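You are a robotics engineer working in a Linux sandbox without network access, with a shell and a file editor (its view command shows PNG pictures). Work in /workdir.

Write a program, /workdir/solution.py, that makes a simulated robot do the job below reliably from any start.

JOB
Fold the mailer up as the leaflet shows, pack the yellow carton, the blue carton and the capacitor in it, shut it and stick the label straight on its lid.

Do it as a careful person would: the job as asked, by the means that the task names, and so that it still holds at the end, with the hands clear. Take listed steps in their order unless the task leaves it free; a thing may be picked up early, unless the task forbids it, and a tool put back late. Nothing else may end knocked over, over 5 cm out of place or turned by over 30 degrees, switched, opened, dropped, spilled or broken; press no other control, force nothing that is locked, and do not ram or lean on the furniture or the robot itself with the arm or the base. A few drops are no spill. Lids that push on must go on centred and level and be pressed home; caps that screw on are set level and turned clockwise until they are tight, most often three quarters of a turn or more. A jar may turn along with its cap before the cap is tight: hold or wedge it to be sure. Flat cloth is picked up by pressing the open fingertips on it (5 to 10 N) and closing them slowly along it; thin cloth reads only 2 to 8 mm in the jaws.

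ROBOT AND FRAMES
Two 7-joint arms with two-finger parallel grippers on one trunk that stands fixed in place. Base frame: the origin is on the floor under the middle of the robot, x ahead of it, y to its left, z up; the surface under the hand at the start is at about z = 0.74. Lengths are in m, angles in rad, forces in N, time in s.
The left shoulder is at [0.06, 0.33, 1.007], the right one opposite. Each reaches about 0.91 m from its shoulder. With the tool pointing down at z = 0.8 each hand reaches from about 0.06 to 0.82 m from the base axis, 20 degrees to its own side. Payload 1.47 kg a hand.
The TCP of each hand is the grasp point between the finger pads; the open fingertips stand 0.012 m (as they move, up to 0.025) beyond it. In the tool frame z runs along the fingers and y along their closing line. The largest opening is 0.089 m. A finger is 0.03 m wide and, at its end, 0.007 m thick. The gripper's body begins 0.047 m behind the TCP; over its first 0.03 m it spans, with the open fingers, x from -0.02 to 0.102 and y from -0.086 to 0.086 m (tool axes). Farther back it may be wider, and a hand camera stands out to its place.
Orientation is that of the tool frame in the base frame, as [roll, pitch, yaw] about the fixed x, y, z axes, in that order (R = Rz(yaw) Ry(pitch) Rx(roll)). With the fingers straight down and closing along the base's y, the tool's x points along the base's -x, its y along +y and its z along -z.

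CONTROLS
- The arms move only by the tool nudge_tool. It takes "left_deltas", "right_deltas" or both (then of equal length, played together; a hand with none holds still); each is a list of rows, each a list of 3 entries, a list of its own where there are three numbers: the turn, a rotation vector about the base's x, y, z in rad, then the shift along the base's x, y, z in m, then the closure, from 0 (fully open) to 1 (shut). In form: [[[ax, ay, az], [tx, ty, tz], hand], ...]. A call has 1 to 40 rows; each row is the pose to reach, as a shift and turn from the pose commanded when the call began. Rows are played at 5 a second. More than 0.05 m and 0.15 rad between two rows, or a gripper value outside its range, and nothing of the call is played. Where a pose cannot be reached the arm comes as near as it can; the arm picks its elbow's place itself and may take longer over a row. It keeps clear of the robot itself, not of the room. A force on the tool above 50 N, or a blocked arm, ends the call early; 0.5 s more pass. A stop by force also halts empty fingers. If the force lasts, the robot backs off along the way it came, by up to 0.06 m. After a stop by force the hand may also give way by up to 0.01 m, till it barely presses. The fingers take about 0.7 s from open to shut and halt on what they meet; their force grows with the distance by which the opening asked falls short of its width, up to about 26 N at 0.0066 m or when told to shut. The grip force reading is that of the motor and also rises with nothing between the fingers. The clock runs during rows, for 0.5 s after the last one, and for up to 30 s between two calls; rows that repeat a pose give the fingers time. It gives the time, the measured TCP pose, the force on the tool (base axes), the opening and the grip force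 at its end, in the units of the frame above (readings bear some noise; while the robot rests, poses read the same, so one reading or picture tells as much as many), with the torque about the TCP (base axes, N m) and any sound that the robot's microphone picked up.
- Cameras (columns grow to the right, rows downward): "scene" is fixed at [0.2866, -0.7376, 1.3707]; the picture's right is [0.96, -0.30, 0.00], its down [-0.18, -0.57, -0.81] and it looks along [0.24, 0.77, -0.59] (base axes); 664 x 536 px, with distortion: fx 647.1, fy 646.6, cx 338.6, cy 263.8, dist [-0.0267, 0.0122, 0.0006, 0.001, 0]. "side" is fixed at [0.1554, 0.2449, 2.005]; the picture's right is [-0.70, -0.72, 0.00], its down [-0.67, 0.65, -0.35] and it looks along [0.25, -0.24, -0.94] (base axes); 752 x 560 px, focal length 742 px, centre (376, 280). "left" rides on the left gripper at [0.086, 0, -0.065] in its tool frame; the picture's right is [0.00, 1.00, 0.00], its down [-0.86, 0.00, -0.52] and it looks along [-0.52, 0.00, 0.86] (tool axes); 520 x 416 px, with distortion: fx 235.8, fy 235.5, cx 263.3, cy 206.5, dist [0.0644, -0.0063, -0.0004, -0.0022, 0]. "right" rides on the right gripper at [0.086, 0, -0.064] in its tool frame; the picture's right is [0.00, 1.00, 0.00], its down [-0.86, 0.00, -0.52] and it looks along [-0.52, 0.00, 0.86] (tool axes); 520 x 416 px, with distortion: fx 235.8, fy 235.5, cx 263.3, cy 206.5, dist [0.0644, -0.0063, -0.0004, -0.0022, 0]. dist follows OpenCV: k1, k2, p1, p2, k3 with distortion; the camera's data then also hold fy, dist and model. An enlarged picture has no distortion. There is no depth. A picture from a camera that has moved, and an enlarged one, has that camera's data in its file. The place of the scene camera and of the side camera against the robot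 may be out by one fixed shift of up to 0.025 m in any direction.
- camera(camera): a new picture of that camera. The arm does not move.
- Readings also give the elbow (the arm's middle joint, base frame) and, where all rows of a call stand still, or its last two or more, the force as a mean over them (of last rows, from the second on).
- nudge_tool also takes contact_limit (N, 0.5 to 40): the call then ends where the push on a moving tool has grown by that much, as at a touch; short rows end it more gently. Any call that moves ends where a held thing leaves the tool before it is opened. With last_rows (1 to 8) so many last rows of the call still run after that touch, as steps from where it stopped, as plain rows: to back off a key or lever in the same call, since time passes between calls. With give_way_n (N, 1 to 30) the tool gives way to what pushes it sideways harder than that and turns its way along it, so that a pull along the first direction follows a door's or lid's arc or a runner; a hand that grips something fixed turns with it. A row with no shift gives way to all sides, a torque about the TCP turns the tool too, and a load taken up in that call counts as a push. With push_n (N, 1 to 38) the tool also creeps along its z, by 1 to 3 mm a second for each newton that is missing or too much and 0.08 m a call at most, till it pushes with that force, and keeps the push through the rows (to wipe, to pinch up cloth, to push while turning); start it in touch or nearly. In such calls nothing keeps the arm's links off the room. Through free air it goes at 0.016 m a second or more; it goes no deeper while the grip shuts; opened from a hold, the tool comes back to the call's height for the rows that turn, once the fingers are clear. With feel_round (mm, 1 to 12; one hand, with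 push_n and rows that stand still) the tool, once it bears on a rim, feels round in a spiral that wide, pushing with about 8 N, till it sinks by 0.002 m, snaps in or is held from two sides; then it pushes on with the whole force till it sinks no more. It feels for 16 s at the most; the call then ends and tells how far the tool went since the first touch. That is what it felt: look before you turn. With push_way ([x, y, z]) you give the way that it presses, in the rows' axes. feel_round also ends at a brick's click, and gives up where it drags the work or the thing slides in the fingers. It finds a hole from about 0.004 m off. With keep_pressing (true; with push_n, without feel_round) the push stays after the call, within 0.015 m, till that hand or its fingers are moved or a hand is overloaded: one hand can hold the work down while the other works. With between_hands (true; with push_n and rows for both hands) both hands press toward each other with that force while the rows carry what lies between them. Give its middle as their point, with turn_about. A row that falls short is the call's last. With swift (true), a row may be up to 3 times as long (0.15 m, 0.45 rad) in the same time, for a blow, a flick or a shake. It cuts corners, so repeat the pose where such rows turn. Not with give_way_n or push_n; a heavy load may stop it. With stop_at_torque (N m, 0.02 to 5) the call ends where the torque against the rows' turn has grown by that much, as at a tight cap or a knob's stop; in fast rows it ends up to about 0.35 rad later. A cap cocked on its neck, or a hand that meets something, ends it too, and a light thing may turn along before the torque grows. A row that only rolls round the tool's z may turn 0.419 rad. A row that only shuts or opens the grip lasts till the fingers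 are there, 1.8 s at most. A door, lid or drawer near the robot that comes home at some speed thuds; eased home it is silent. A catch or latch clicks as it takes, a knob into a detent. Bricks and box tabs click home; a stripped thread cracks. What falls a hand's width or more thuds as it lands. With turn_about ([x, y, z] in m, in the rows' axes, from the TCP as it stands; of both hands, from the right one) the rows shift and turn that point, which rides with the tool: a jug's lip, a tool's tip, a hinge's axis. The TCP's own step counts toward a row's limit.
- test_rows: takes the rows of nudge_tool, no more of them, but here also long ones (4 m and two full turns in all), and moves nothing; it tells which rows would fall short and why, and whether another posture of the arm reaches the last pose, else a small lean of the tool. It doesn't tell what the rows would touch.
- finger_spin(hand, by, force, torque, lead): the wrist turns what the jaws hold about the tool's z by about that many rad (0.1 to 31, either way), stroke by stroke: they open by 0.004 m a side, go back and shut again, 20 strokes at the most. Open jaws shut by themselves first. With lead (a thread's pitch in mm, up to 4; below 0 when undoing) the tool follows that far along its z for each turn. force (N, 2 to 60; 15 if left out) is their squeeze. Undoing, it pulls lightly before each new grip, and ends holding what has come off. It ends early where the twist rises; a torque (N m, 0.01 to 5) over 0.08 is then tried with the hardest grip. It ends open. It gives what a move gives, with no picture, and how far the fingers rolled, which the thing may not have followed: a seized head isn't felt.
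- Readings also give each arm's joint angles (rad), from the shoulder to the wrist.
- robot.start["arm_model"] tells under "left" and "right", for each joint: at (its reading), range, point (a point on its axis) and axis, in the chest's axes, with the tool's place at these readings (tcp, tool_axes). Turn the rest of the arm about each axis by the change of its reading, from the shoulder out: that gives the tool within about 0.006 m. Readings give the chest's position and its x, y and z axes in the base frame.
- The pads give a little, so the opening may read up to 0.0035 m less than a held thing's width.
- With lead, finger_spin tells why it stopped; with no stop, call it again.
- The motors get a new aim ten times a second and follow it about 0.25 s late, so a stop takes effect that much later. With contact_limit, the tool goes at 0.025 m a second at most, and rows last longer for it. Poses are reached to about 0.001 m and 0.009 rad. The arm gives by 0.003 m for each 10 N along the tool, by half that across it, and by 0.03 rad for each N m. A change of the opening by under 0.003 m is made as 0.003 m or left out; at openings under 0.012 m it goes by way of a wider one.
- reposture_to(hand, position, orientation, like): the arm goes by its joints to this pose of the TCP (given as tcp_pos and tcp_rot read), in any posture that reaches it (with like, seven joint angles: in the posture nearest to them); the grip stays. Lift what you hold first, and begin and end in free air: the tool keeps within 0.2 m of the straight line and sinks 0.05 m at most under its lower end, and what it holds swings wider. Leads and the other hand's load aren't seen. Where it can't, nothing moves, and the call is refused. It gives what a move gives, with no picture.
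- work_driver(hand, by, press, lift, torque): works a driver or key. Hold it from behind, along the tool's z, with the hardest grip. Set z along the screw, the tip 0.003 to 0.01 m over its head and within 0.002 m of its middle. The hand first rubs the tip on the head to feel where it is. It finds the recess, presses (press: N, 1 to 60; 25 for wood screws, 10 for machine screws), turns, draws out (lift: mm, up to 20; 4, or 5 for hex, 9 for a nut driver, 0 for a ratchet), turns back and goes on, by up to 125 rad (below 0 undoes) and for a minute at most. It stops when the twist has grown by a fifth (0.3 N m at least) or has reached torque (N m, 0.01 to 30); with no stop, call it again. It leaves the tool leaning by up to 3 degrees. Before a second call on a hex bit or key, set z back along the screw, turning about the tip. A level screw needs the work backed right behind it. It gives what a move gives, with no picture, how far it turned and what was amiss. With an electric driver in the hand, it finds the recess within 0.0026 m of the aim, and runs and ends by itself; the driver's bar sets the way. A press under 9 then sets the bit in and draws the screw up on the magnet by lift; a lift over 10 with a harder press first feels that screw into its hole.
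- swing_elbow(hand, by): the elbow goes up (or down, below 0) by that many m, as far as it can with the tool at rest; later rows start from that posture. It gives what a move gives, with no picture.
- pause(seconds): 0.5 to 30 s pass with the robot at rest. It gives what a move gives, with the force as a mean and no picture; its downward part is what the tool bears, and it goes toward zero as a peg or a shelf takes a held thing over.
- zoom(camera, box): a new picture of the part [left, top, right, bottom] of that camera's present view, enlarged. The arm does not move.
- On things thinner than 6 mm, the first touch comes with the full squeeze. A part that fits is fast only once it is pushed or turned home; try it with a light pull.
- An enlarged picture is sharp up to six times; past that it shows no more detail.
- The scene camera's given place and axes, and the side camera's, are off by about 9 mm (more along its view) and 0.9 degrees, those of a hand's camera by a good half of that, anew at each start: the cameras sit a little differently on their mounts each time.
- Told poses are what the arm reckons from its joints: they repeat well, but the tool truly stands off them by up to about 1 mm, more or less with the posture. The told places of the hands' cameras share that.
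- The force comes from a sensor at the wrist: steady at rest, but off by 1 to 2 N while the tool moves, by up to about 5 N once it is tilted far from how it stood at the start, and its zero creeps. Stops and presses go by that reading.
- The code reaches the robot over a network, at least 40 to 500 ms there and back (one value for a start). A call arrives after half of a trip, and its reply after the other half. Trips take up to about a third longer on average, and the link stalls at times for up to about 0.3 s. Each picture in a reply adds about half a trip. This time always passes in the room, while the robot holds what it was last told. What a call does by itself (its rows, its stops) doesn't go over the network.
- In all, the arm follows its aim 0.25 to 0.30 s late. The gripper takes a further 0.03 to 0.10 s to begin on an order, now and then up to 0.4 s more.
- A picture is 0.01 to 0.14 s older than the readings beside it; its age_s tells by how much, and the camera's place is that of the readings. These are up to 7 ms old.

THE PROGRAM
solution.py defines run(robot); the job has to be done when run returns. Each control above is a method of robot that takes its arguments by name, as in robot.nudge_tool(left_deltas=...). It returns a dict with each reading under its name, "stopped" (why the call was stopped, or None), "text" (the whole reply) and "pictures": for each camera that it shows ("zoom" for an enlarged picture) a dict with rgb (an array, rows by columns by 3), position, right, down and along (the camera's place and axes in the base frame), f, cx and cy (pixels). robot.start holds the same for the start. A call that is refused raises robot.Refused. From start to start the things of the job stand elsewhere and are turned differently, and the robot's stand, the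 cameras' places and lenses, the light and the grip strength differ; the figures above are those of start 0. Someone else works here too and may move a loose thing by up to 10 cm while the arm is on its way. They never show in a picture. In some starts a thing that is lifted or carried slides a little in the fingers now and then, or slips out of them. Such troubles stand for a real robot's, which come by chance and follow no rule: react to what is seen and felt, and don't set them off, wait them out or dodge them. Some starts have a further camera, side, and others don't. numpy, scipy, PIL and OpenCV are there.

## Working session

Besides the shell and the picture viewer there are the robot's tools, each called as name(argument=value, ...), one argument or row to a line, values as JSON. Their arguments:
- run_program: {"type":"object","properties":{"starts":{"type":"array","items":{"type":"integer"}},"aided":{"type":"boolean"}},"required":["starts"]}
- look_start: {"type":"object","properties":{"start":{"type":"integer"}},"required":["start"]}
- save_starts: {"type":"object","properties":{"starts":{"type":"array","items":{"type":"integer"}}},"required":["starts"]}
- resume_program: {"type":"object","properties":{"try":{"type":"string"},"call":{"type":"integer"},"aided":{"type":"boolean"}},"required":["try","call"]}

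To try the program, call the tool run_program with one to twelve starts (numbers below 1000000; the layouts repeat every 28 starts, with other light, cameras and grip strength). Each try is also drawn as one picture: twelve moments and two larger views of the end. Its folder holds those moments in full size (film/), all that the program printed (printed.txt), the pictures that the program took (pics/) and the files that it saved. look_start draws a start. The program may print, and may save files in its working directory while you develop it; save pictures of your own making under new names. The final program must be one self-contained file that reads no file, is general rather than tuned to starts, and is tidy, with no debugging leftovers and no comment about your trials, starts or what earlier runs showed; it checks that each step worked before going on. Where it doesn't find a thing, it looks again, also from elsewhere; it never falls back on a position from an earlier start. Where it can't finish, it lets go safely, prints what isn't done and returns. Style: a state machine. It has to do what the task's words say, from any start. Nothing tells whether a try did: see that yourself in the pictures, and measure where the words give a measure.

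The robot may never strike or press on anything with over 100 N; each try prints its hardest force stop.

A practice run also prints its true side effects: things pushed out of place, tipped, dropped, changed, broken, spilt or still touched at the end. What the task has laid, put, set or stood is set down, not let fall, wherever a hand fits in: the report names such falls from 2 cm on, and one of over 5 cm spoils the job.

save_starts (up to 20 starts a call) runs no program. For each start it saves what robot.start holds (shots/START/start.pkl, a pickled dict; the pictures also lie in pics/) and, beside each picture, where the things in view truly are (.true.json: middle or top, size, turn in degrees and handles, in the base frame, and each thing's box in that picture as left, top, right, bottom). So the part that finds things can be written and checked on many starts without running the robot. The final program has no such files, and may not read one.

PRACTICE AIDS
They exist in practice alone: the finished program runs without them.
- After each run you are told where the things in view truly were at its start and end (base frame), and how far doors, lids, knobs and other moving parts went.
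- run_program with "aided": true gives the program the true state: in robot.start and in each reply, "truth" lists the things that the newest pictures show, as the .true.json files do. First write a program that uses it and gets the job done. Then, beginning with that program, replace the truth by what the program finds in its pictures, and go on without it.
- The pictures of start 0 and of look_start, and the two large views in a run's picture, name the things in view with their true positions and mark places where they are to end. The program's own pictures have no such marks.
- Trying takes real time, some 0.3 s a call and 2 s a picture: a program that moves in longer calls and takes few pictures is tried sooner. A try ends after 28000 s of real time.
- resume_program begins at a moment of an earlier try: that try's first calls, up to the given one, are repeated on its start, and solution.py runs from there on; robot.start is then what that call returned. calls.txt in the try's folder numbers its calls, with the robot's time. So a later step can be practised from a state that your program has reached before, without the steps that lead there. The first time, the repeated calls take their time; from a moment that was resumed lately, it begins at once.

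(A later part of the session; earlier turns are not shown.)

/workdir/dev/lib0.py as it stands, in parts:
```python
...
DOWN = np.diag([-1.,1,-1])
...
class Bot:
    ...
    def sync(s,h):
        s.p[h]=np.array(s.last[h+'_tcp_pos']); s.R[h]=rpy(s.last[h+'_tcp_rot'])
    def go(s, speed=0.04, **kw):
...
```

```bash
cd /workdir; d=$(ls -d runs/* | tail -1); head -c 6000 $d/printed.txt; grep -E "^call|^zoom|right_finger" $d/printed.txt; ls $d/pics
```

```text
['stopped', 'text', 'time', 'left_tcp_pos', 'left_tcp_rot', 'left_force', 'left_torque', 'left_finger_gap', 'left_grip_force', 'left_joint angles', 'left_elbow', 'right_tcp_pos', 'right_tcp_rot', 'right_force', 'right_torque', 'right_finger_gap', 'right_grip_force', 'right_joint angles', 'right_elbow', 'chest position', 'chest axes', 'truth', 'pictures', 'arm_model']
['Refused', '__class__', '__delattr__', '__dict__', '__dir__', '__doc__', '__eq__', '__firstlineno__', '__format__', '__ge__', '__getattr__', '__getattribute__', '__getstate__', '__gt__', '__hash__', '__init__', '__init_subclass__', '__le__', '__lt__', '__module__', '__ne__', '__new__', '__reduce__', '__reduce_ex__', '__repr__', '__setattr__', '__sizeof__', '__static_attributes__', '__str__', '__subclasshook__', '__weakref__', '_answer', '_n', 'start']
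call 1.00s None []
time: 1.9
left_tcp_pos: [0.3493, 0.3508, 1.0503]
left_tcp_rot: [-3.138, 0.002, -3.142]
left_force: [-0.1, 0.3, -0.1]
left_torque: [-0.04, -0.02, 0.0]
left_finger_gap: 0.0888
left_grip_force: 0.0
left_joint angles: [0.503, -0.73, -0.405, 2.365, -0.265, 1.466, -2.92]
left_elbow: [-0.07, 0.425, 1.258]
right_tcp_pos: [0.3994, -0.3496, 0.9496]
right_tcp_rot: [3.14, -0.002, 3.141]
right_force: [-0.2, -0.4, 0.4]
right_torque: [0.07, -0.02, 0.01]
right_finger_gap: 0.0888
right_grip_force: 0.0
right_joint angles: [1.143, -0.864, -0.988, 2.45, -0.709, 1.335, -2.578]
right_elbow: [0.015, -0.5339, 1.2188]
left joints allow a turn about the tool's z of: [1.396, -6.283]
right joints allow a turn about the tool's z of: [6.283, -0.873]
chest position: [-0.0, 0.0002, 1.007]
chest axes: [[1.0, 0.0, 0.0], [0.0, 1.0, -0.0001], [0.0, 0.0001, 1.0]]
['stopped', 'text', 'time', 'left_tcp_pos', 'left_tcp_rot', 'left_force', 'left_torque', 'left_finger_gap', 'left_grip_force', 'left_joint angles', 'left_elbow', 'right_tcp_pos', 'right_tcp_rot', 'right_force', 'right_torque', 'right_finger_gap', 'right_grip_force', 'right_joint angles', 'right_elbow', "left joints allow a turn about the tool's z of", "right joints allow a turn about the tool's z of", 'chest position', 'chest axes', 'truth', 'pictures']
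{'stopped': None, 'text': 'every row is in reach', 'every row is in reach': '', 'truth': [{'name': 'mailer', 'centre': [0.451, -0.114, 0.741], 'size': [0.171, 0.103, 0.003], 'yaw': -101.0, 'tilt': 0, 'foot_top_z': [0.74, 0.743]}, {'name': 'yellow carton', 'centre': [0.436, 0.207, 0.749], 'size': [0.058, 0.036, 0.018], 'yaw': 130.0, 'tilt': 0, 'foot_top_z': [0.74, 0.758]}, {'name': 'mailer inside', 'top': [0.455, -0.114, 0.743], 'size': [0.127, 0.076], 'yaw': -101.0}, {'name': 'blue carton', 'centre': [0.682, 0.219, 0.748], 'size': [0.04, 0.04, 0.017], 'yaw': -104.0, 'tilt': 0, 'foot_top_z': [0.74, 0.757]}, {'name': 'capacitor', 'centre': [0.576, 0.058, 0.749], 'size': [0.047, 0.03, 0.019], 'yaw': -76.0, 'tilt': 0, 'foot_top_z': [0.74, 0.759]}, {'name': 'label', 'centre': [0.56, -0.348, 0.816], 'size': [0.05, 0.068, 0.0], 'yaw': -121.0, 'tilt': 0, 'foot_top_z': [0.815, 0.816]}, {'name': 'mailer right inner wall', 'centre': [0.416, -0.291, 0.741], 'handles': [[0.412, -0.312, 0.741]], 'moves': 'turns', 'axis': [-0.98, 0.19, 0.0], 'pivot': [0.422, -0.262, 0.741], 'now': -0.0, 'shut_open': [90.0, 0.0]}, {'name': 'mailer right wall top', 'centre': [0.423, -0.259, 0.741], 'moves': 'turns', 'axis': [-0.98, 0.19, 0.0], 'pivot': [0.423, -0.256, 0.741], 'now': -0.0, 'shut_open': [90.0, 0.0]}, {'name': 'mailer right outer wall', 'centre': [0.429, -0.227, 0.741], 'moves': 'turns', 'axis': [-0.98, 0.19, 0.0], 'pivot': [0.434, -0.198, 0.741], 'now': -0.0, 'shut_open': [90.0, 0.0]}, {'name': 'mailer right front ear', 'centre': [0.353, -0.201, 0.741], 'handles': [[0.353, -0.219, 0.741]], 'moves': 'turns', 'axis': [-0.98, 0.19, 0.0], 'pivot': [0.355, -0.179, 0.741], 'now': -0.0, 'shut_open': [90.0, 0.0]}, {'name': 'mailer right back ear', 'centre': [0.509, -0.232, 0.741], 'handles': [[0.502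, -0.248, 0.741]], 'moves': 'turns', 'axis': [-0.98, 0.19, 0.0], 'pivot': [0.515, -0.21, 0.741], 'now': 0.0, 'shut_open': [90.0, 0.0]}, {'name': 'label feeder', 'centre': [0.602, -0.374, 0.777], 'size': [0.12, 0.118, 0.075], 'yaw': -121.0, 'tilt': 0, 'foot_top_z': [0.74, 0.815]}, {'name': 'mailer right lid wing', 'centre': [0.59, -0.238, 0.741], 'handles': [[0.596, -0.26, 0.741]], 'moves': 'turns', 'axis': [-0.98, 0.19, 0.0], 'pivot': [0.593, -0.217, 0.741], 'now': 0.0, 'shut_open': [90.0, 0.0]}, {'name': 'mailer front wall', 'centre': [0.372, -0.098, 0.741], 'moves': 'turns', 'axis': [0.19, 0.98, 0.0], 'pivot': [0.4, -0.104, 0.741], 'now': 0.0, 'shut_open': [90.0, 0.0]}, {'name': 'mailer back wall', 'centre': [0.531, -0.129, 0.741], 'moves': 'turns', 'axis': [-0.19, -0.98, 0.0], 'pivot': [0.501, -0.123, 0.741], 'now': -0.0, 'shut_open': [90.0, 0.0]}, {'name': 'mailer lid', 'centre': [0.608, -0.144, 0.741], 'moves': 'turns', 'axis': [-0.19, -0.98, 0.0], 'pivot': [0.559, -0.135, 0.741], 'now': -0.0, 'shut_open': [90.0, 0.0]}], 'pictures': {}}
{'stopped': None, 'text': 'every row is in reach', 'every row is in reach': '', 'truth': [{'name': 'mailer', 'centre': [0.451, -0.114, 0.741], 'size': [0.171, 0.103, 0.003], 'yaw': -101.0, 'tilt': 0, 'foot_top_z': [0.74, 0.743]}, {'name': 'yellow carton', 'centre': [0.436, 0.207, 0.749], 'size': [0.058, 0.036, 0.018], 'yaw': 130.0, 'tilt': 0, 'foot_top_z': [0.74, 0.758]}, {'name': 'mailer inside', 'top': [0.455, -0.114, 0.743], 'size': [0.127, 0.076], 'yaw': -101.0}, {'name': 'blue carton', 'centre': [0.682, 0.219, 0.748], 'size': [0.04, 0.04, 0.017], 'yaw': -104.0, 'tilt': 0, 'foot_top_z': [0.74, 0.757]}, {'name': 'capacitor', 'centre': [0.576, 0.058, 0.749], 'size': [0.047, 0.03, 0.019], 'yaw': -76.0, 'tilt': 0, 'foot_top_z': [0.74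, 0.759]}, {'name': 'label', 'centre': [0.56, -0.348, 0.816], 'size': [0.05, 0.068, 0.0], 'yaw': -121.0, 'tilt': 0, 'foot_top_z': [0.815, 0.816]}, {'name': 'mailer right inner wall', 'centre': [0.416, -0.291, 0.741], 'handles': [[0.412, -0.312, 0.741]],['stopped', 'text', 'time', 'left_tcp_pos', 'left_tcp_rot', 'left_force', 'left_torque', 'left_finger_gap', 'left_grip_force', 'left_joint angles', 'left_elbow', 'right_tcp_pos', 'right_tcp_rot', 'right_force', 'right_torque', 'right_finger_gap', 'right_grip_force', 'right_joint angles', 'right_elbow', 'chest position', 'chest axes', 'truth', 'pictures', 'arm_model']
call 1.00s None []
right_finger_gap: 0.0888
['stopped', 'text', 'time', 'left_tcp_pos', 'left_tcp_rot', 'left_force', 'left_torque', 'left_finger_gap', 'left_grip_force', 'left_joint angles', 'left_elbow', 'right_tcp_pos', 'right_tcp_rot', 'right_force', 'right_torque', 'right_finger_gap', 'right_grip_force', 'right_joint angles', 'right_elbow', "left joints allow a turn about the tool's z of", "right joints allow a turn about the tool's z of", 'chest position', 'chest axes', 'truth', 'pictures']
call 0.68s None []
call 0.43s None []
right_finger_gap: 0.0888
zoom 0.8539724349975586
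call 0.67s None []
call 0.73s None []
right_finger_gap: 0.0448
zoom 0.6857149600982666
call 0.70s None []
call 0.56s None []
right_finger_gap: 0.0
zoom 0.737722635269165
call 1.64s None []
call 0.81s None []
right_finger_gap: 0.0888
zoom 0.779550313949585
call 0.79s None []
call 0.53s None []
right_finger_gap: 0.0444
zoom 0.7973332405090332
call 0.68s None []
call 0.75s None []
right_finger_gap: 0.0
zoom 0.7240691184997559
000_left.json
000_left.png
000_right.json
000_right.png
000_scene.json
000_scene.png
000_side.json
000_side.png
006_zoom.json
006_zoom.png
010_zoom.json
010_zoom.png
013_zoom.json
013_zoom.png
017_zoom.json
017_zoom.png
020_zoom.json
020_zoom.png
024_zoom.json
024_zoom.png
```

```bash
cd /workdir; cat > dev/mont.py <<'EOF'
#!/usr/bin/env python3
"""mont.py out cols width files..."""
import sys
from PIL import Image, ImageDraw
out,cols,w=sys.argv[1],int(sys.argv[2]),int(sys.argv[3]); fs=sys.argv[4:]
ims=[Image.open(f).convert('RGB') for f in fs]
h=max(int(i.size[1]*w/i.size[0]) for i in ims)
rows=(len(ims)+cols-1)//cols
W=Image.new('RGB',(cols*w,rows*h))
for k,(i,f) in enumerate(zip(ims,fs)):
    j=i.resize((w,int(i.size[1]*w/i.size[0])),Image.LANCZOS)
    d=ImageDraw.Draw(j); n=f.split('/')[-1][:-4]; d.rectangle([0,0,7*len(n),12],fill='black'); d.text((1,0),n,fill='yellow')
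    W.paste(j,((k%cols)*w,(k//cols)*h))
W.save(out)
EOF
python3 dev/mont.py v/a.png 3 664 runs/004_start0/pics/*zoom.png
```

```text
(no output)
```

View /workdir/v/a.png

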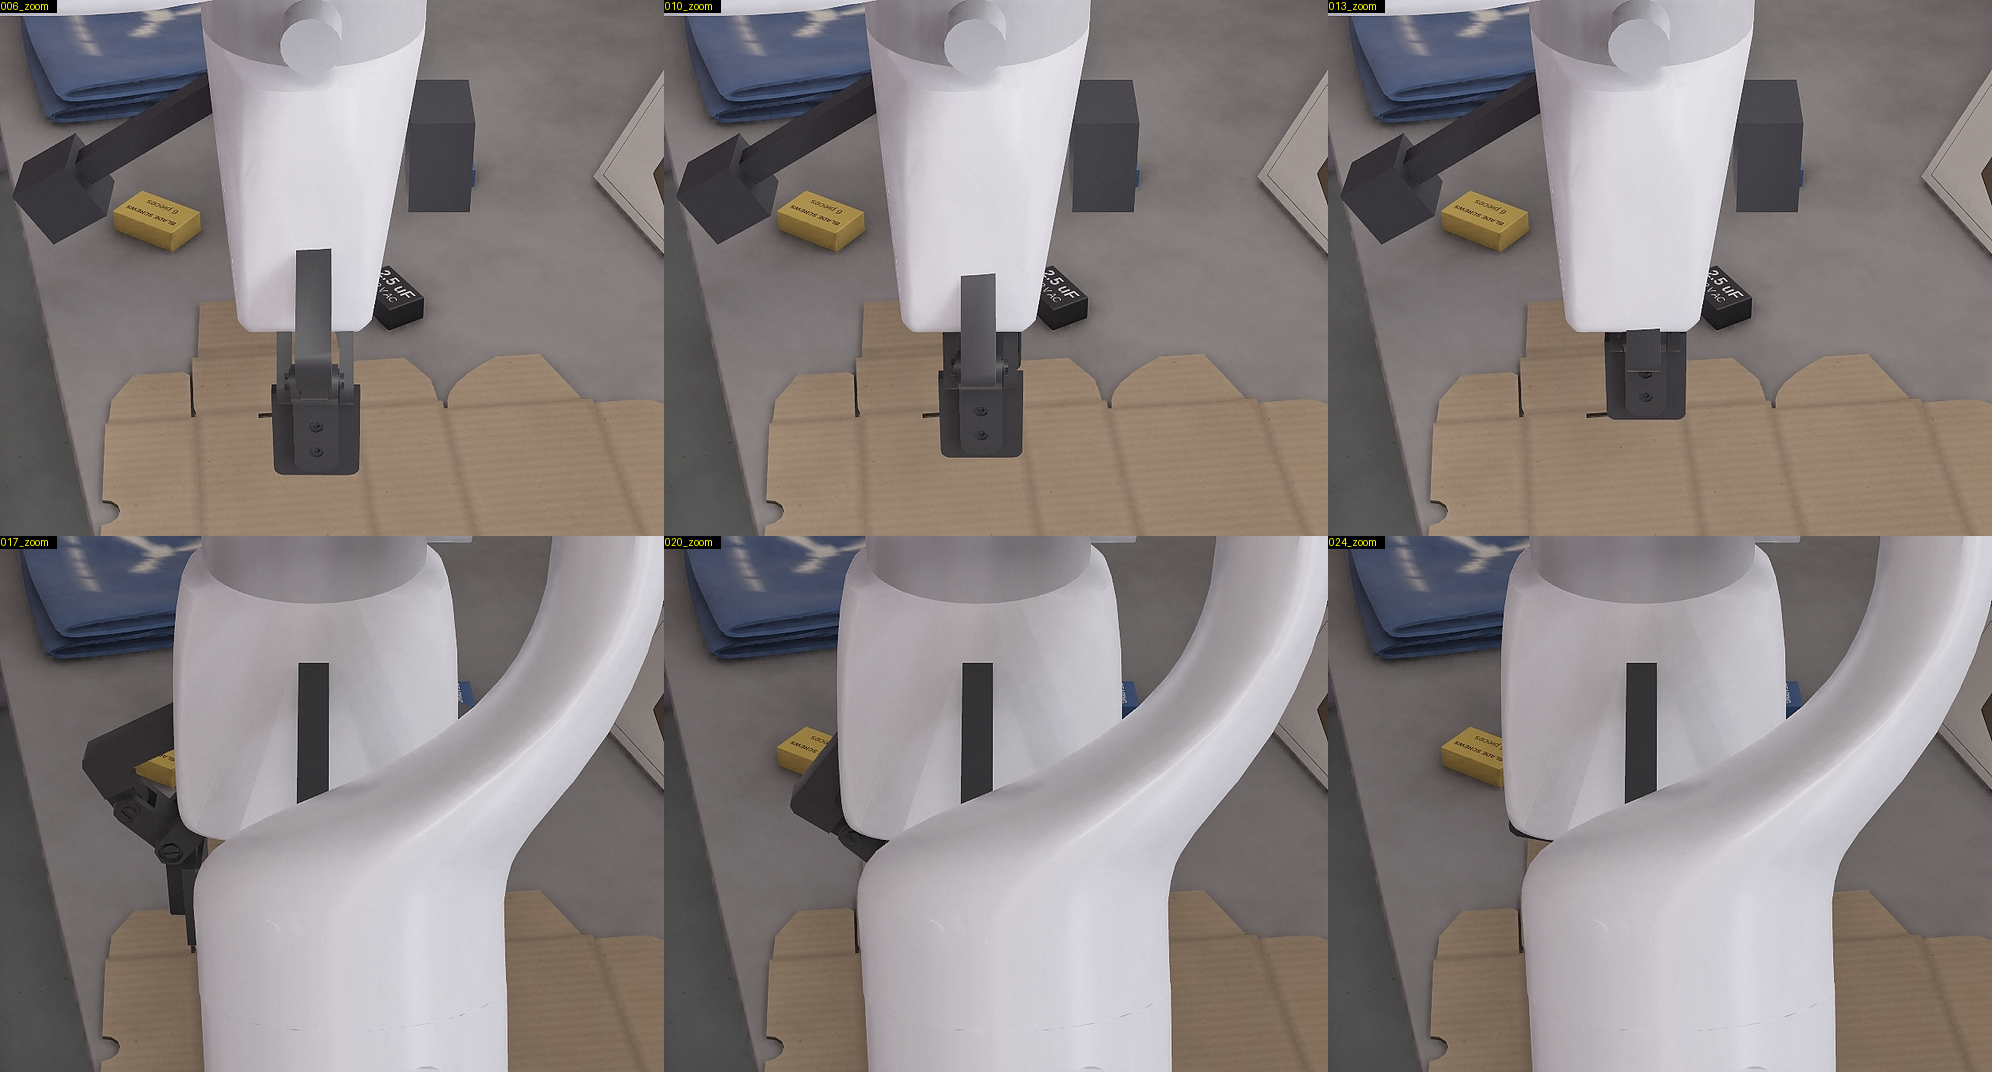

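```bash
cd /workdir; cat > dev/kin.py <<'EOF'
import numpy as np, pickle
from scipy.spatial.transform import Rotation as Rot
def rv(v):
    v=np.asarray(v,float); a=np.linalg.norm(v)
    if a<1e-12: return np.eye(3)
    k=v/a; K=np.array([[0,-k[2],k[1]],[k[2],0,-k[0]],[-k[1],k[0],0]])
    return np.eye(3)+np.sin(a)*K+(1-np.cos(a))*K@K
def logR(R): return Rot.from_matrix(R).as_rotvec()
class Kin:
    def __init__(s,m,chest=(0,0,1.007)):
        s.q0=np.array(m['at']); s.lim=np.array(m['range']); s.P=np.array(m['point'])+chest
        s.A=np.array(m['axis']); s.A/=np.linalg.norm(s.A,axis=1)[:,None]
        s.tcp=np.array(m['tcp'])+chest; s.R0=Rot.from_matrix(np.array(m['tool_axes']).T).as_matrix()
    def fk(s,q):
        R=np.eye(3); t=np.zeros(3); P=[];A=[]
        for i in range(7):
            P.append(R@s.P[i]+t); A.append(R@s.A[i])
            Q=rv(s.A[i]*(q[i]-s.q0[i])); t=t+R@(s.P[i]-Q@s.P[i]); R=R@Q
        return R@s.tcp+t,R@s.R0,np.array(P),np.array(A)
    def ik(s,p,R,q,n=60,qn=None):
        q=np.array(q,float)
        for k in range(n):
            pp,RR,P,A=s.fk(q)
            e=np.r_[p-pp,0.3*logR(R@RR.T)]
            if np.linalg.norm(e)<1e-4 and (qn is None or k>15): return q,True
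            J=np.vstack([np.cross(A,pp-P).T,0.3*A.T])
            Jp=J.T@np.linalg.inv(J@J.T+1e-4*np.eye(6))
            d=Jp@e
            if qn is not None and k<n-10: d+=0.2*(np.eye(7)-Jp@J)@(qn-q)
            m=np.abs(d).max()
            if m>0.3: d*=0.3/m
            q=np.clip(q+d,s.lim[:,0],s.lim[:,1])
        return q,np.linalg.norm(e)<1e-3
if __name__=='__main__':
    d=pickle.load(open('shots/0/start.pkl','rb'))
    for h in ('left','right'):
        K=Kin(d['arm_model'][h]); p,R,P,A=K.fk(np.zeros(7)); print(h,p.round(4),R.round(2),P.round(4),A.round(2),sep='\n')
EOF
python3 dev/kin.py
cat dev/lib0.py > solution.py; cat >> solution.py <<'EOF'
def run(robot):
    b=Bot(robot)
    r=b.go(left=([0.35,0.40,1.05],DOWN,0))
    c=robot.start['pictures']['scene']
    def proj(P):
        d=np.array(P)-c['position']
        return c['cx']+c['f']*(d@c['right'])/(d@c['along']), c['cy']+c['f']*(d@c['down'])/(d@c['along'])
    P=c['position']+c['along']*0.6+0.1*c['right']
    zt=c['right']; out=[]
    for xt in (c['along'],-c['down']):
        R=np.column_stack([xt,np.cross(zt,xt),zt])
        try:
            b.last=robot.reposture_to(hand='right',position=list(P),orientation=list(Rot.from_matrix(R).as_euler('xyz')))
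        except robot.Refused as e:
            print('refused',e); continue
        b.sync('right'); print(b.last['right_joint angles'])
        for g in (0,0.5,1):
            for k in (0,1): r=b.go(right=(P,R,g))
            u,v=proj(P-0.07*zt)
            z=robot.zoom(camera='scene',box=[u-130,v-120,u+130,v+120]); z.pop('truth',0); out.append(z)
    pickle.dump(out,open('grip.pkl','wb'))
EOF
```

```text
left
[-0.041   0.3301  1.8893]
[[-1. -0.  0.]
 [ 0. -1.  0.]
 [ 0.  0.  1.]]
[[ 0.06    0.33    1.007 ]
 [ 0.06    0.33    1.007 ]
 [ 0.06    0.33    1.3   ]
 [ 0.1125  0.33    1.3   ]
 [ 0.035   0.33    1.6425]
 [ 0.035   0.33    1.6425]
 [-0.041   0.33    1.7395]]
[[ 0.  0. -1.]
 [-0.  1.  0.]
 [ 0.  0. -1.]
 [-0.  1. -0.]
 [-0.  0. -1.]
 [ 0.  1. -0.]
 [-0. -0. -1.]]
right
[-0.0409 -0.3301  1.8893]
[[-1. -0.  0.]
 [ 0. -1.  0.]
 [ 0.  0.  1.]]
[[ 0.06   -0.33    1.007 ]
 [ 0.06   -0.33    1.007 ]
 [ 0.0599 -0.33    1.3   ]
 [ 0.1125 -0.33    1.3   ]
 [ 0.035  -0.33    1.6424]
 [ 0.035  -0.33    1.6424]
 [-0.0409 -0.33    1.7395]]
[[ 0.  0.  1.]
 [-0.  1.  0.]
 [-0. -0.  1.]
 [-0.  1.  0.]
 [ 0.  0.  1.]
 [ 0.  1.  0.]
 [ 0.  0.  1.]]
```

run_program(
  starts=[0],
)

```text
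start 0: the program ran to its end; ended at 24 s after 21 calls; force stops 0; side effects: none; picture: runs/005_start0/film.png
truly, at the start (base frame, m): mailer middle [0.451, -0.114, 0.741], turned -101.0 degrees; yellow carton middle [0.436, 0.207, 0.749], turned 130.0 degrees; mailer inside top [0.455, -0.114, 0.743], turned -101.0 degrees; blue carton middle [0.682, 0.219, 0.748], turned -104.0 degrees; capacitor middle [0.576, 0.058, 0.749], turned -76.0 degrees; label middle [0.56, -0.348, 0.816], turned -121.0 degrees; mailer left inner wall middle [0.485, 0.063, 0.741], turned to -0.0 degrees (shut 90.0, open 0.0); mailer left wall top middle [0.479, 0.032, 0.741], turned to -0.0 degrees (shut 90.0, open 0.0); mailer left front ear middle [0.393, 0.005, 0.741], turned to -0.0 degrees (shut 90.0, open 0.0); mailer left outer wall middle [0.473, 0.0, 0.741], turned to -0.0 degrees (shut 90.0, open 0.0); mailer right outer wall middle [0.429, -0.227, 0.741], turned to -0.0 degrees (shut 90.0, open 0.0); mailer right wall top middle [0.423, -0.259, 0.741], turned to -0.0 degrees (shut 90.0, open 0.0); mailer right front ear middle [0.353, -0.201, 0.741], turned to -0.0 degrees (shut 90.0, open 0.0); mailer right inner wall middle [0.416, -0.291, 0.741], turned to -0.0 degrees (shut 90.0, open 0.0); mailer right back ear middle [0.509, -0.232, 0.741], turned to 0.0 degrees (shut 90.0, open 0.0); mailer left back ear middle [0.549, -0.026, 0.741], turned to 0.0 degrees (shut 90.0, open 0.0)
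truly, at the end (base frame, m): mailer middle [0.451, -0.114, 0.741], turned -101.0 degrees; yellow carton middle [0.436, 0.207, 0.749], turned 130.0 degrees; mailer inside top [0.455, -0.114, 0.743], turned -101.0 degrees; blue carton middle [0.682, 0.219, 0.748], turned -104.0 degrees; capacitor middle [0.576, 0.058, 0.749], turned -76.0 degrees; label middle [0.56, -0.348, 0.816], turned -121.0 degrees; label feeder middle [0.602, -0.374, 0.777], turned -121.0 degrees; mailer right back ear middle [0.509, -0.232, 0.741], turned to 0.0 degrees (shut 90.0, open 0.0); mailer right lid wing middle [0.59, -0.238, 0.741], turned to 0.0 degrees (shut 90.0, open 0.0); mailer right inner wall middle [0.416, -0.291, 0.741], turned to -0.0 degrees (shut 90.0, open 0.0); mailer right wall top middle [0.423, -0.259, 0.741], turned to -0.0 degrees (shut 90.0, open 0.0); mailer right outer wall middle [0.429, -0.227, 0.741], turned to -0.0 degrees (shut 90.0, open 0.0); mailer back wall middle [0.531, -0.129, 0.741], turned to -0.0 degrees (shut 90.0, open 0.0); mailer lid middle [0.608, -0.144, 0.741], turned to -0.0 degrees (shut 90.0, open 0.0); mailer right front ear middle [0.353, -0.201, 0.741], turned to -0.0 degrees (shut 90.0, open 0.0); mailer tuck flap middle [0.683, -0.159, 0.741], turned to -0.0 degrees (shut 90.0, open 0.0)
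truly, parts that move: mailer left inner wall turns from 90 (shut) to 0 (open) degrees: -0 at the start, -0 to -0 on the way, -0 at the end; mailer left wall top turns from 90 (shut) to 0 (open) degrees: -0 at the start, -0 to -0 on the way, -0 at the end; mailer left front ear turns from 90 (shut) to 0 (open) degrees: -0 at the start, -0 to -0 on the way, -0 at the end; mailer left outer wall turns from 90 (shut) to 0 (open) degrees: -0 at the start, -0 to -0 on the way, -0 at the end; mailer right outer wall turns from 90 (shut) to 0 (open) degrees: -0 at the start, -0 to -0 on the way, -0 at the end; mailer right wall top turns from 90 (shut) to 0 (open) degrees: -0 at the start, -0 to -0 on the way, -0 at the end; mailer right front ear turns from 90 (shut) to 0 (open) degrees: -0 at the start, -0 to -0 on the way, -0 at the end; mailer right inner wall turns from 90 (shut) to 0 (open) degrees: -0 at the start, -0 to -0 on the way, -0 at the end
call 1.13s None []
[0.487, -0.342, -0.19, 2.8, -2.429, 1.063, 0.459]
call 0.88s None []
call 0.42s None []
call 0.65s None []
call 0.50s None []
call 0.73s None []
call 0.84s None []
[0.649, -0.363, -0.354, 2.805, -2.438, 1.094, 1.986]
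call 0.73s None []
call 0.81s None []
call 0.72s None []
call 0.54s None []
call 0.76s None []
call 0.86s None []
```

```bash
cd /workdir; d=$(ls -d runs/* | tail -1); ls $d; python3 dev/mont.py v/a.png 3 664 $d/pics/*zoom.png
```

```text
calls.txt
film
film.png
grip.pkl
pics
printed.txt
solution.py
```

View /workdir/v/a.png

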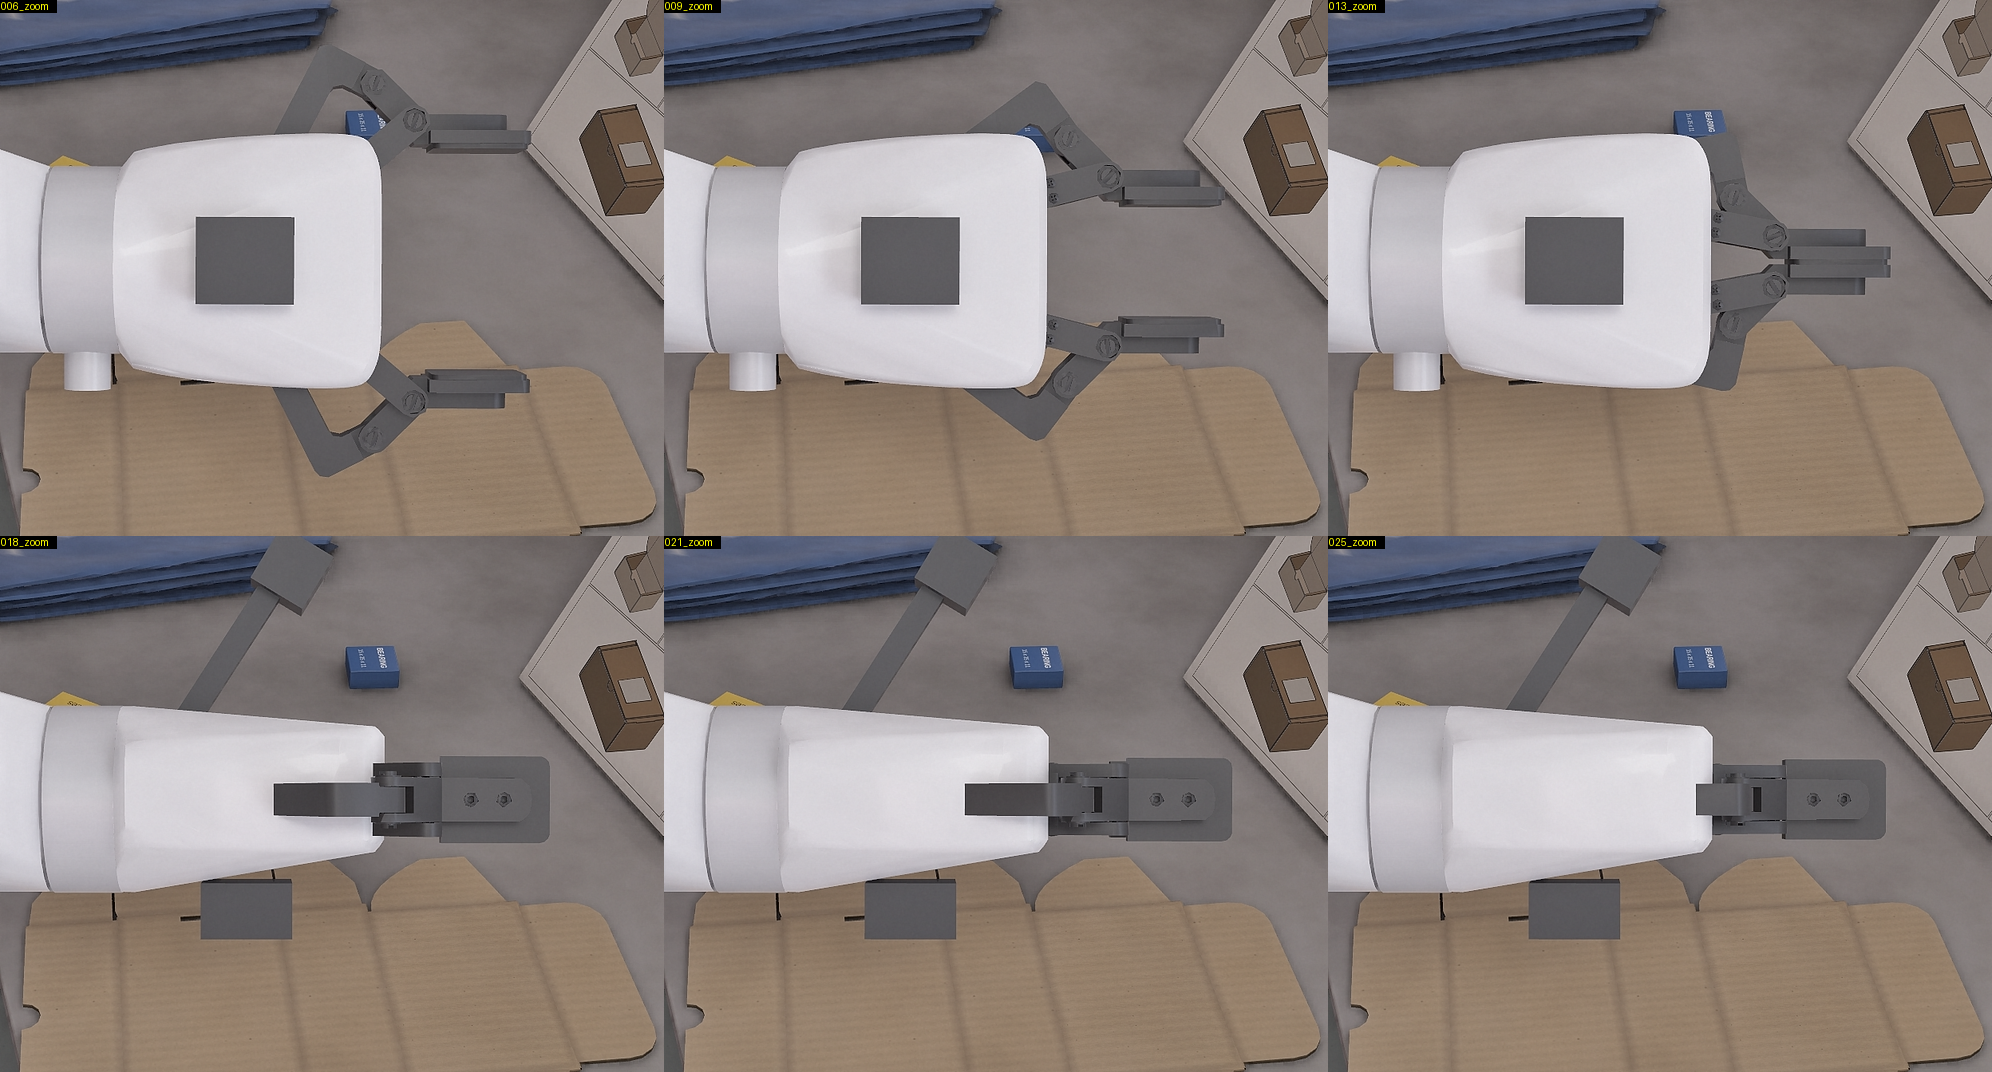

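```bash
cd /workdir
cat > dev/lib1.py <<'EOF'
import numpy as np, time, pickle
from scipy.spatial.transform import Rotation as Rot
LOG=open('log.txt','w')
def log(*a):
    print(*[np.round(x,4).tolist() if isinstance(x,np.ndarray) else x for x in a],file=LOG,flush=True)
def rpy(r): return Rot.from_euler('xyz', r).as_matrix()
def rv(v): return Rot.from_rotvec(v).as_matrix()
def logR(R): return Rot.from_matrix(R).as_rotvec()
D=np.radians
def Rz(a): return rv([0,0,a])
def Ry(a): return rv([0,a,0])
def Rx(a): return rv([a,0,0])
HANDS=('left','right')
def tiplen(g):
    gap=0.089*(1-g)
    s=np.clip((gap/2-0.00897)/0.055,-1,1)
    return 0.055*np.sqrt(1-s*s)-0.0299
def tool(az,lean=0,toward=0):
    """camera azimuth az; body leans by lean toward azimuth 'toward' (deg, work frame)"""
    R=Rz(D(az))@np.diag([1.,-1,-1])
    return rv(D(lean)*np.array([-np.sin(D(toward)),np.cos(D(toward)),0]))@R
class Bot:
    def __init__(s, robot):
        s.r = robot; s.last = robot.start
        s.p={}; s.R={}; s.g={}
        for h in HANDS:
            s.sync(h); s.g[h] = float(np.clip(1-s.last[h+'_finger_gap']/0.0888,0,1))
        s.O=np.zeros(3); s.F=np.eye(3); s.parts={}
    def frame(s,x,y,yaw): s.O=np.array([x,y,0.74]); s.F=Rz(yaw)
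    def sync(s,h):
        s.p[h]=np.array(s.last[h+'_tcp_pos']); s.R[h]=rpy(s.last[h+'_tcp_rot'])
    def pose(s,uvz,R,g=1,off=(0,0,0)):
        R=s.F@R
        return s.O+s.F@np.array(uvz)/1000-R@(np.array(off)/1000+[0,0,tiplen(g)]),R,g
    def tip(s,h,cmd=False):
        p=np.array(s.last[h+'_tcp_pos']); R=rpy(s.last[h+'_tcp_rot']); g=1-s.last[h+'_finger_gap']/0.089
        if cmd: p,R,g=s.p[h],s.R[h],s.g[h]
        return s.F.T@(p+R[:,2]*tiplen(g)-s.O)*1000
    def force(s,h): return s.F.T@np.array(s.last.get(h+'_mean force',s.last[h+'_force']))
    def st(s,tag=''):
        log(tag,'t',s.last['time'],*[x for h in HANDS for x in (h[0],s.tip(h).round(1),s.force(h).round(1))],s.last['stopped'] or '', [l for l in s.last['text'].split('\n') if 'sound' in l or 'click' in l or 'short' in l] or '')
    def go(s, step=0.04, turn=0.14, hold=0, tag='', **kw):
        tg={h:kw.pop(h) for h in HANDS if h in kw}
        tg={h:(v if isinstance(v,list) else [v]) for h,v in tg.items()}
        m=max(len(v) for v in tg.values())
        rows={h:[] for h in tg}; cur={h:(s.p[h],s.R[h],s.g[h]) for h in tg}
        for k in range(m):
            nx={h:v[min(k,len(v)-1)] for h,v in tg.items()}
            n=1
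            for h,(p,R,g) in nx.items():
                n=max(n,int(np.ceil(np.linalg.norm(p-cur[h][0])/step-1e-6)),int(np.ceil(np.linalg.norm(logR(R@cur[h][1].T))/turn-1e-6)))
            for h,(p,R,g) in nx.items():
                p0,R0,g0=cur[h]; w=logR(R@R0.T)
                rows[h]+=[(p0+(p-p0)*i/n,rv(w*i/n)@R0,g) for i in range(1,n+1)]
            cur=nx
        for h in rows: rows[h]+=[rows[h][-1]]*hold
        N=len(rows[h])
        for k in range(0,N,40):
            a={h+'_deltas':[[logR(R@s.R[h].T).tolist(),(p-s.p[h]).tolist(),float(g)] for p,R,g in v[k:k+40]] for h,v in rows.items()}
            s.last=s.r.nudge_tool(**a,**kw)
            for h,v in rows.items():
                s.p[h],s.R[h],s.g[h]=v[k:k+40][-1]
                if s.last['stopped']: s.sync(h)
            if s.last['stopped']: break
        s.st(tag)
        return s.last
    def shift(s,h,d): return s.p[h]+s.F@np.array(d)/1000,s.R[h],s.g[h]
    def turn_to(s,h,pose,j7=0):
        q=np.array(s.last[h+'_joint angles']); q[6]=j7
        s.last=s.r.reposture_to(hand=h,position=pose[0].tolist(),orientation=Rot.from_matrix(pose[1]).as_euler('xyz').tolist(),like=q.tolist())
        s.p[h],s.R[h]=pose[:2]; log('repost',h,s.last[h+'_joint angles'])
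    def snap(s,tag='',cam='scene',at=(0,0,40),r=0.2):
        if cam in HANDS: z=s.r.camera(camera=cam)
        else:
            c=CAMS[cam] if cam in CAMS else s.r.camera(camera=cam)['pictures'][cam]; CAMS[cam]=c
            d=s.O+s.F@np.array(at)/1000-c['position']; zz=d@c['along']
            u,v=c['cx']+c['f']*(d@c['right'])/zz, c['cy']+c['f']*(d@c['down'])/zz; w=c['f']*r/zz; H,W=c['rgb'].shape[:2]
            z=s.r.zoom(camera=cam,box=[max(0,u-w),max(0,v-w*H/W),min(W,u+w),min(H,v+w*H/W)])
        if 'truth' in z: s.truth(z,tag)
        from PIL import Image
        s.n=getattr(s,'n',0)+1
        Image.fromarray(list(z['pictures'].values())[0]['rgb']).save('s%02d_%s.png'%(s.n,tag))
        return z
    def truth(s,z,tag=''):
        o=[]
        for t in z['truth']:
            if 'now' in t:
                if abs(t['now'])>0.5: o.append('%s=%.0f'%(t['name'][7:].replace('left ','L').replace('right ','R'),t['now']))
            elif t['name']=='mailer': o.append('M%s y%.0f t%.0f'%((s.F.T@(np.array(t['centre'])-s.O)*1000).round(0),t['yaw'],t['tilt']))
        log('   TRUTH',tag,'; '.join(o))
CAMS={}
def true_frame(b,res=None):
    res=res or b.last
    m=[t for t in res['truth'] if t['name']=='mailer'][0]
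    b.frame(*m['centre'][:2],D(m['yaw']))
EOF
cat > dev/mk.sh <<'EOF'
#!/bin/bash
# mk.sh : solution.py = lib1 + stdin
cat /workdir/dev/lib1.py - > /workdir/solution.py
EOF
cat > dev/show.sh <<'EOF'
#!/bin/bash
cd /workdir; d=${RUN:-$(ls -d runs/* | tail -1)}; echo $d; tail -n ${3:-80} $d/log.txt; ls $d/s[0-9]*.png >/dev/null 2>&1 && python3 dev/mont.py v/a.png ${1:-4} ${2:-450} $d/s[0-9]*.png; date
EOF
chmod +x dev/*.sh
dev/mk.sh <<'EOF'
def run(robot):
    b=Bot(robot); true_frame(b); P=b.pose
    log(b.last['left_tcp_pos'],b.last['right_tcp_pos'],b.last['left_joint angles'],b.last['right_joint angles'])
    RL=tool(180,25,180); RR=tool(0)
    b.turn_to('left',P((-200,0,250),tool(170),0),-2)
    b.turn_to('right',P((200,-50,250),tool(10),0),-2)
    b.go(left=P((-40,0,30),RL),right=P((40,-125,30),RR),hold=3)
    b.go(right=P((40,-125,-5),RR),contact_limit=3,tag='touch table')
    b.go(right=b.shift('right',(0,0,0)),hold=3)
    for k in range(4): b.go(right=b.shift('right',(0,0,0.5)),hold=3)
    b.go(left=P((-40,0,-5),RL),contact_limit=12,tag='hold')
    b.go(left=b.shift('left',(0,0,0)),hold=3)
    b.snap('a',at=(0,-60,20),r=0.15); b.snap('a','right')
EOF
```

```text
(no output)
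```

run_program(
  starts=[24],
  aided=true,
)

```text
start 24: the program crashed; ended at 5 s after 2 calls; force stops 0; side effects: none; picture: runs/006_start24/film.png
truly, at the start (base frame, m): mailer middle [0.459, -0.003, 0.741], turned -90.0 degrees; yellow carton middle [0.593, 0.233, 0.749], turned 115.0 degrees; mailer inside top [0.463, -0.003, 0.743], turned -90.0 degrees; blue carton middle [0.627, 0.369, 0.748], turned -101.0 degrees; capacitor middle [0.706, 0.151, 0.749], turned 141.0 degrees; label middle [0.548, -0.341, 0.816], turned -77.0 degrees; mailer left inner wall middle [0.457, 0.177, 0.741], turned to -0.0 degrees (shut 90.0, open 0.0); mailer left wall top middle [0.458, 0.145, 0.741], turned to -0.0 degrees (shut 90.0, open 0.0); mailer left outer wall middle [0.458, 0.112, 0.741], turned to -0.0 degrees (shut 90.0, open 0.0); mailer right front ear middle [0.38, -0.109, 0.741], turned to -0.0 degrees (shut 90.0, open 0.0); mailer left front ear middle [0.378, 0.101, 0.741], turned to -0.0 degrees (shut 90.0, open 0.0); mailer right outer wall middle [0.459, -0.119, 0.741], turned to -0.0 degrees (shut 90.0, open 0.0); mailer front wall middle [0.378, -0.004, 0.741], turned to -0.0 degrees (shut 90.0, open 0.0); mailer right wall top middle [0.459, -0.152, 0.741], turned to -0.0 degrees (shut 90.0, open 0.0); mailer left back ear middle [0.537, 0.102, 0.741], turned to 0.0 degrees (shut 90.0, open 0.0); mailer right inner wall middle [0.46, -0.184, 0.741], turned to -0.0 degrees (shut 90.0, open 0.0)
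truly, at the end (base frame, m): mailer middle [0.459, -0.003, 0.741], turned -90.0 degrees; yellow carton middle [0.593, 0.233, 0.749], turned 115.0 degrees; mailer inside top [0.463, -0.003, 0.743], turned -90.0 degrees; blue carton middle [0.627, 0.369, 0.748], turned -101.0 degrees; capacitor middle [0.706, 0.151, 0.749], turned 141.0 degrees; label middle [0.548, -0.341, 0.816], turned -77.0 degrees; mailer left inner wall middle [0.457, 0.177, 0.741], turned to -0.0 degrees (shut 90.0, open 0.0); mailer left wall top middle [0.458, 0.145, 0.741], turned to -0.0 degrees (shut 90.0, open 0.0); mailer left outer wall middle [0.458, 0.112, 0.741], turned to -0.0 degrees (shut 90.0, open 0.0); mailer left back ear middle [0.537, 0.102, 0.741], turned to 0.0 degrees (shut 90.0, open 0.0); mailer left front ear middle [0.378, 0.101, 0.741], turned to -0.0 degrees (shut 90.0, open 0.0); mailer left lid wing middle [0.619, 0.094, 0.741], turned to 0.0 degrees (shut 90.0, open 0.0); mailer right front ear middle [0.38, -0.109, 0.741], turned to -0.0 degrees (shut 90.0, open 0.0); mailer back wall middle [0.54, -0.003, 0.741], turned to -0.0 degrees (shut 90.0, open 0.0); mailer front wall middle [0.378, -0.004, 0.741], turned to -0.0 degrees (shut 90.0, open 0.0); mailer right outer wall middle [0.459, -0.119, 0.741], turned to -0.0 degrees (shut 90.0, open 0.0)
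truly, parts that move: mailer left inner wall turns from 90 (shut) to 0 (open) degrees: -0 at the start, -0 to -0 on the way, -0 at the end; mailer left wall top turns from 90 (shut) to 0 (open) degrees: -0 at the start, -0 to -0 on the way, -0 at the end; mailer left outer wall turns from 90 (shut) to 0 (open) degrees: -0 at the start, -0 to -0 on the way, -0 at the end; mailer right front ear turns from 90 (shut) to 0 (open) degrees: -0 at the start, -0 to -0 on the way, -0 at the end; mailer left front ear turns from 90 (shut) to 0 (open) degrees: -0 at the start, -0 to -0 on the way, -0 at the end; mailer right outer wall turns from 90 (shut) to 0 (open) degrees: -0 at the start, -0 to -0 on the way, -0 at the end; mailer front wall turns from 90 (shut) to 0 (open) degrees: -0 at the start, -0 to -0 on the way, -0 at the end; mailer right wall top turns from 90 (shut) to 0 (open) degrees: -0 at the start, -0 to -0 on the way, -0 at the end
Traceback (most recent call last):
  File "solution.py", line 101, in run
    b.turn_to('right',P((200,-50,250),tool(10),0),-2)
    ~~~~~~~~~^^^^^^^^^^^^^^^^^^^^^^^^^^^^^^^^^^^^^^^^
  File "solution.py", line 70, in turn_to
    s.last=s.r.reposture_to(hand=h,position=pose[0].tolist(),orientation=Rot.from_matrix(pose[1]).as_euler('xyz').tolist(),like=q.tolist())
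           ~~~~~~~~~~~~~~~~^^^^^^^^^^^^^^^^^^^^^^^^^^^^^^^^^^^^^^^^^^^^^^^^^^^^^^^^^^^^^^^^^^^^^^^^^^^^^^^^^^^^^^^^^^^^^^^^^^^^^^^^^^^^^^^^
Refused: it found no way there; nothing moved
```

```bash
cd /workdir; dev/show.sh 2 600; cat $(ls -d runs/* | tail -1)/calls.txt | tail -3
```

```text
runs/006_start24
[0.4231, 0.188, 1.0623] [0.381, -0.0934, 1.0753] [0.677, -0.316, -0.257, 2.077, -0.08, 1.37, -2.697] [0.869, -0.279, -0.201, 2.012, -0.054, 1.401, -2.454]
repost left [-1.421, -1.15, 1.114, 2.049, 0.983, 1.738, 0.916]
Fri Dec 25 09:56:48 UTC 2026
1 4.9 s reposture_to
```

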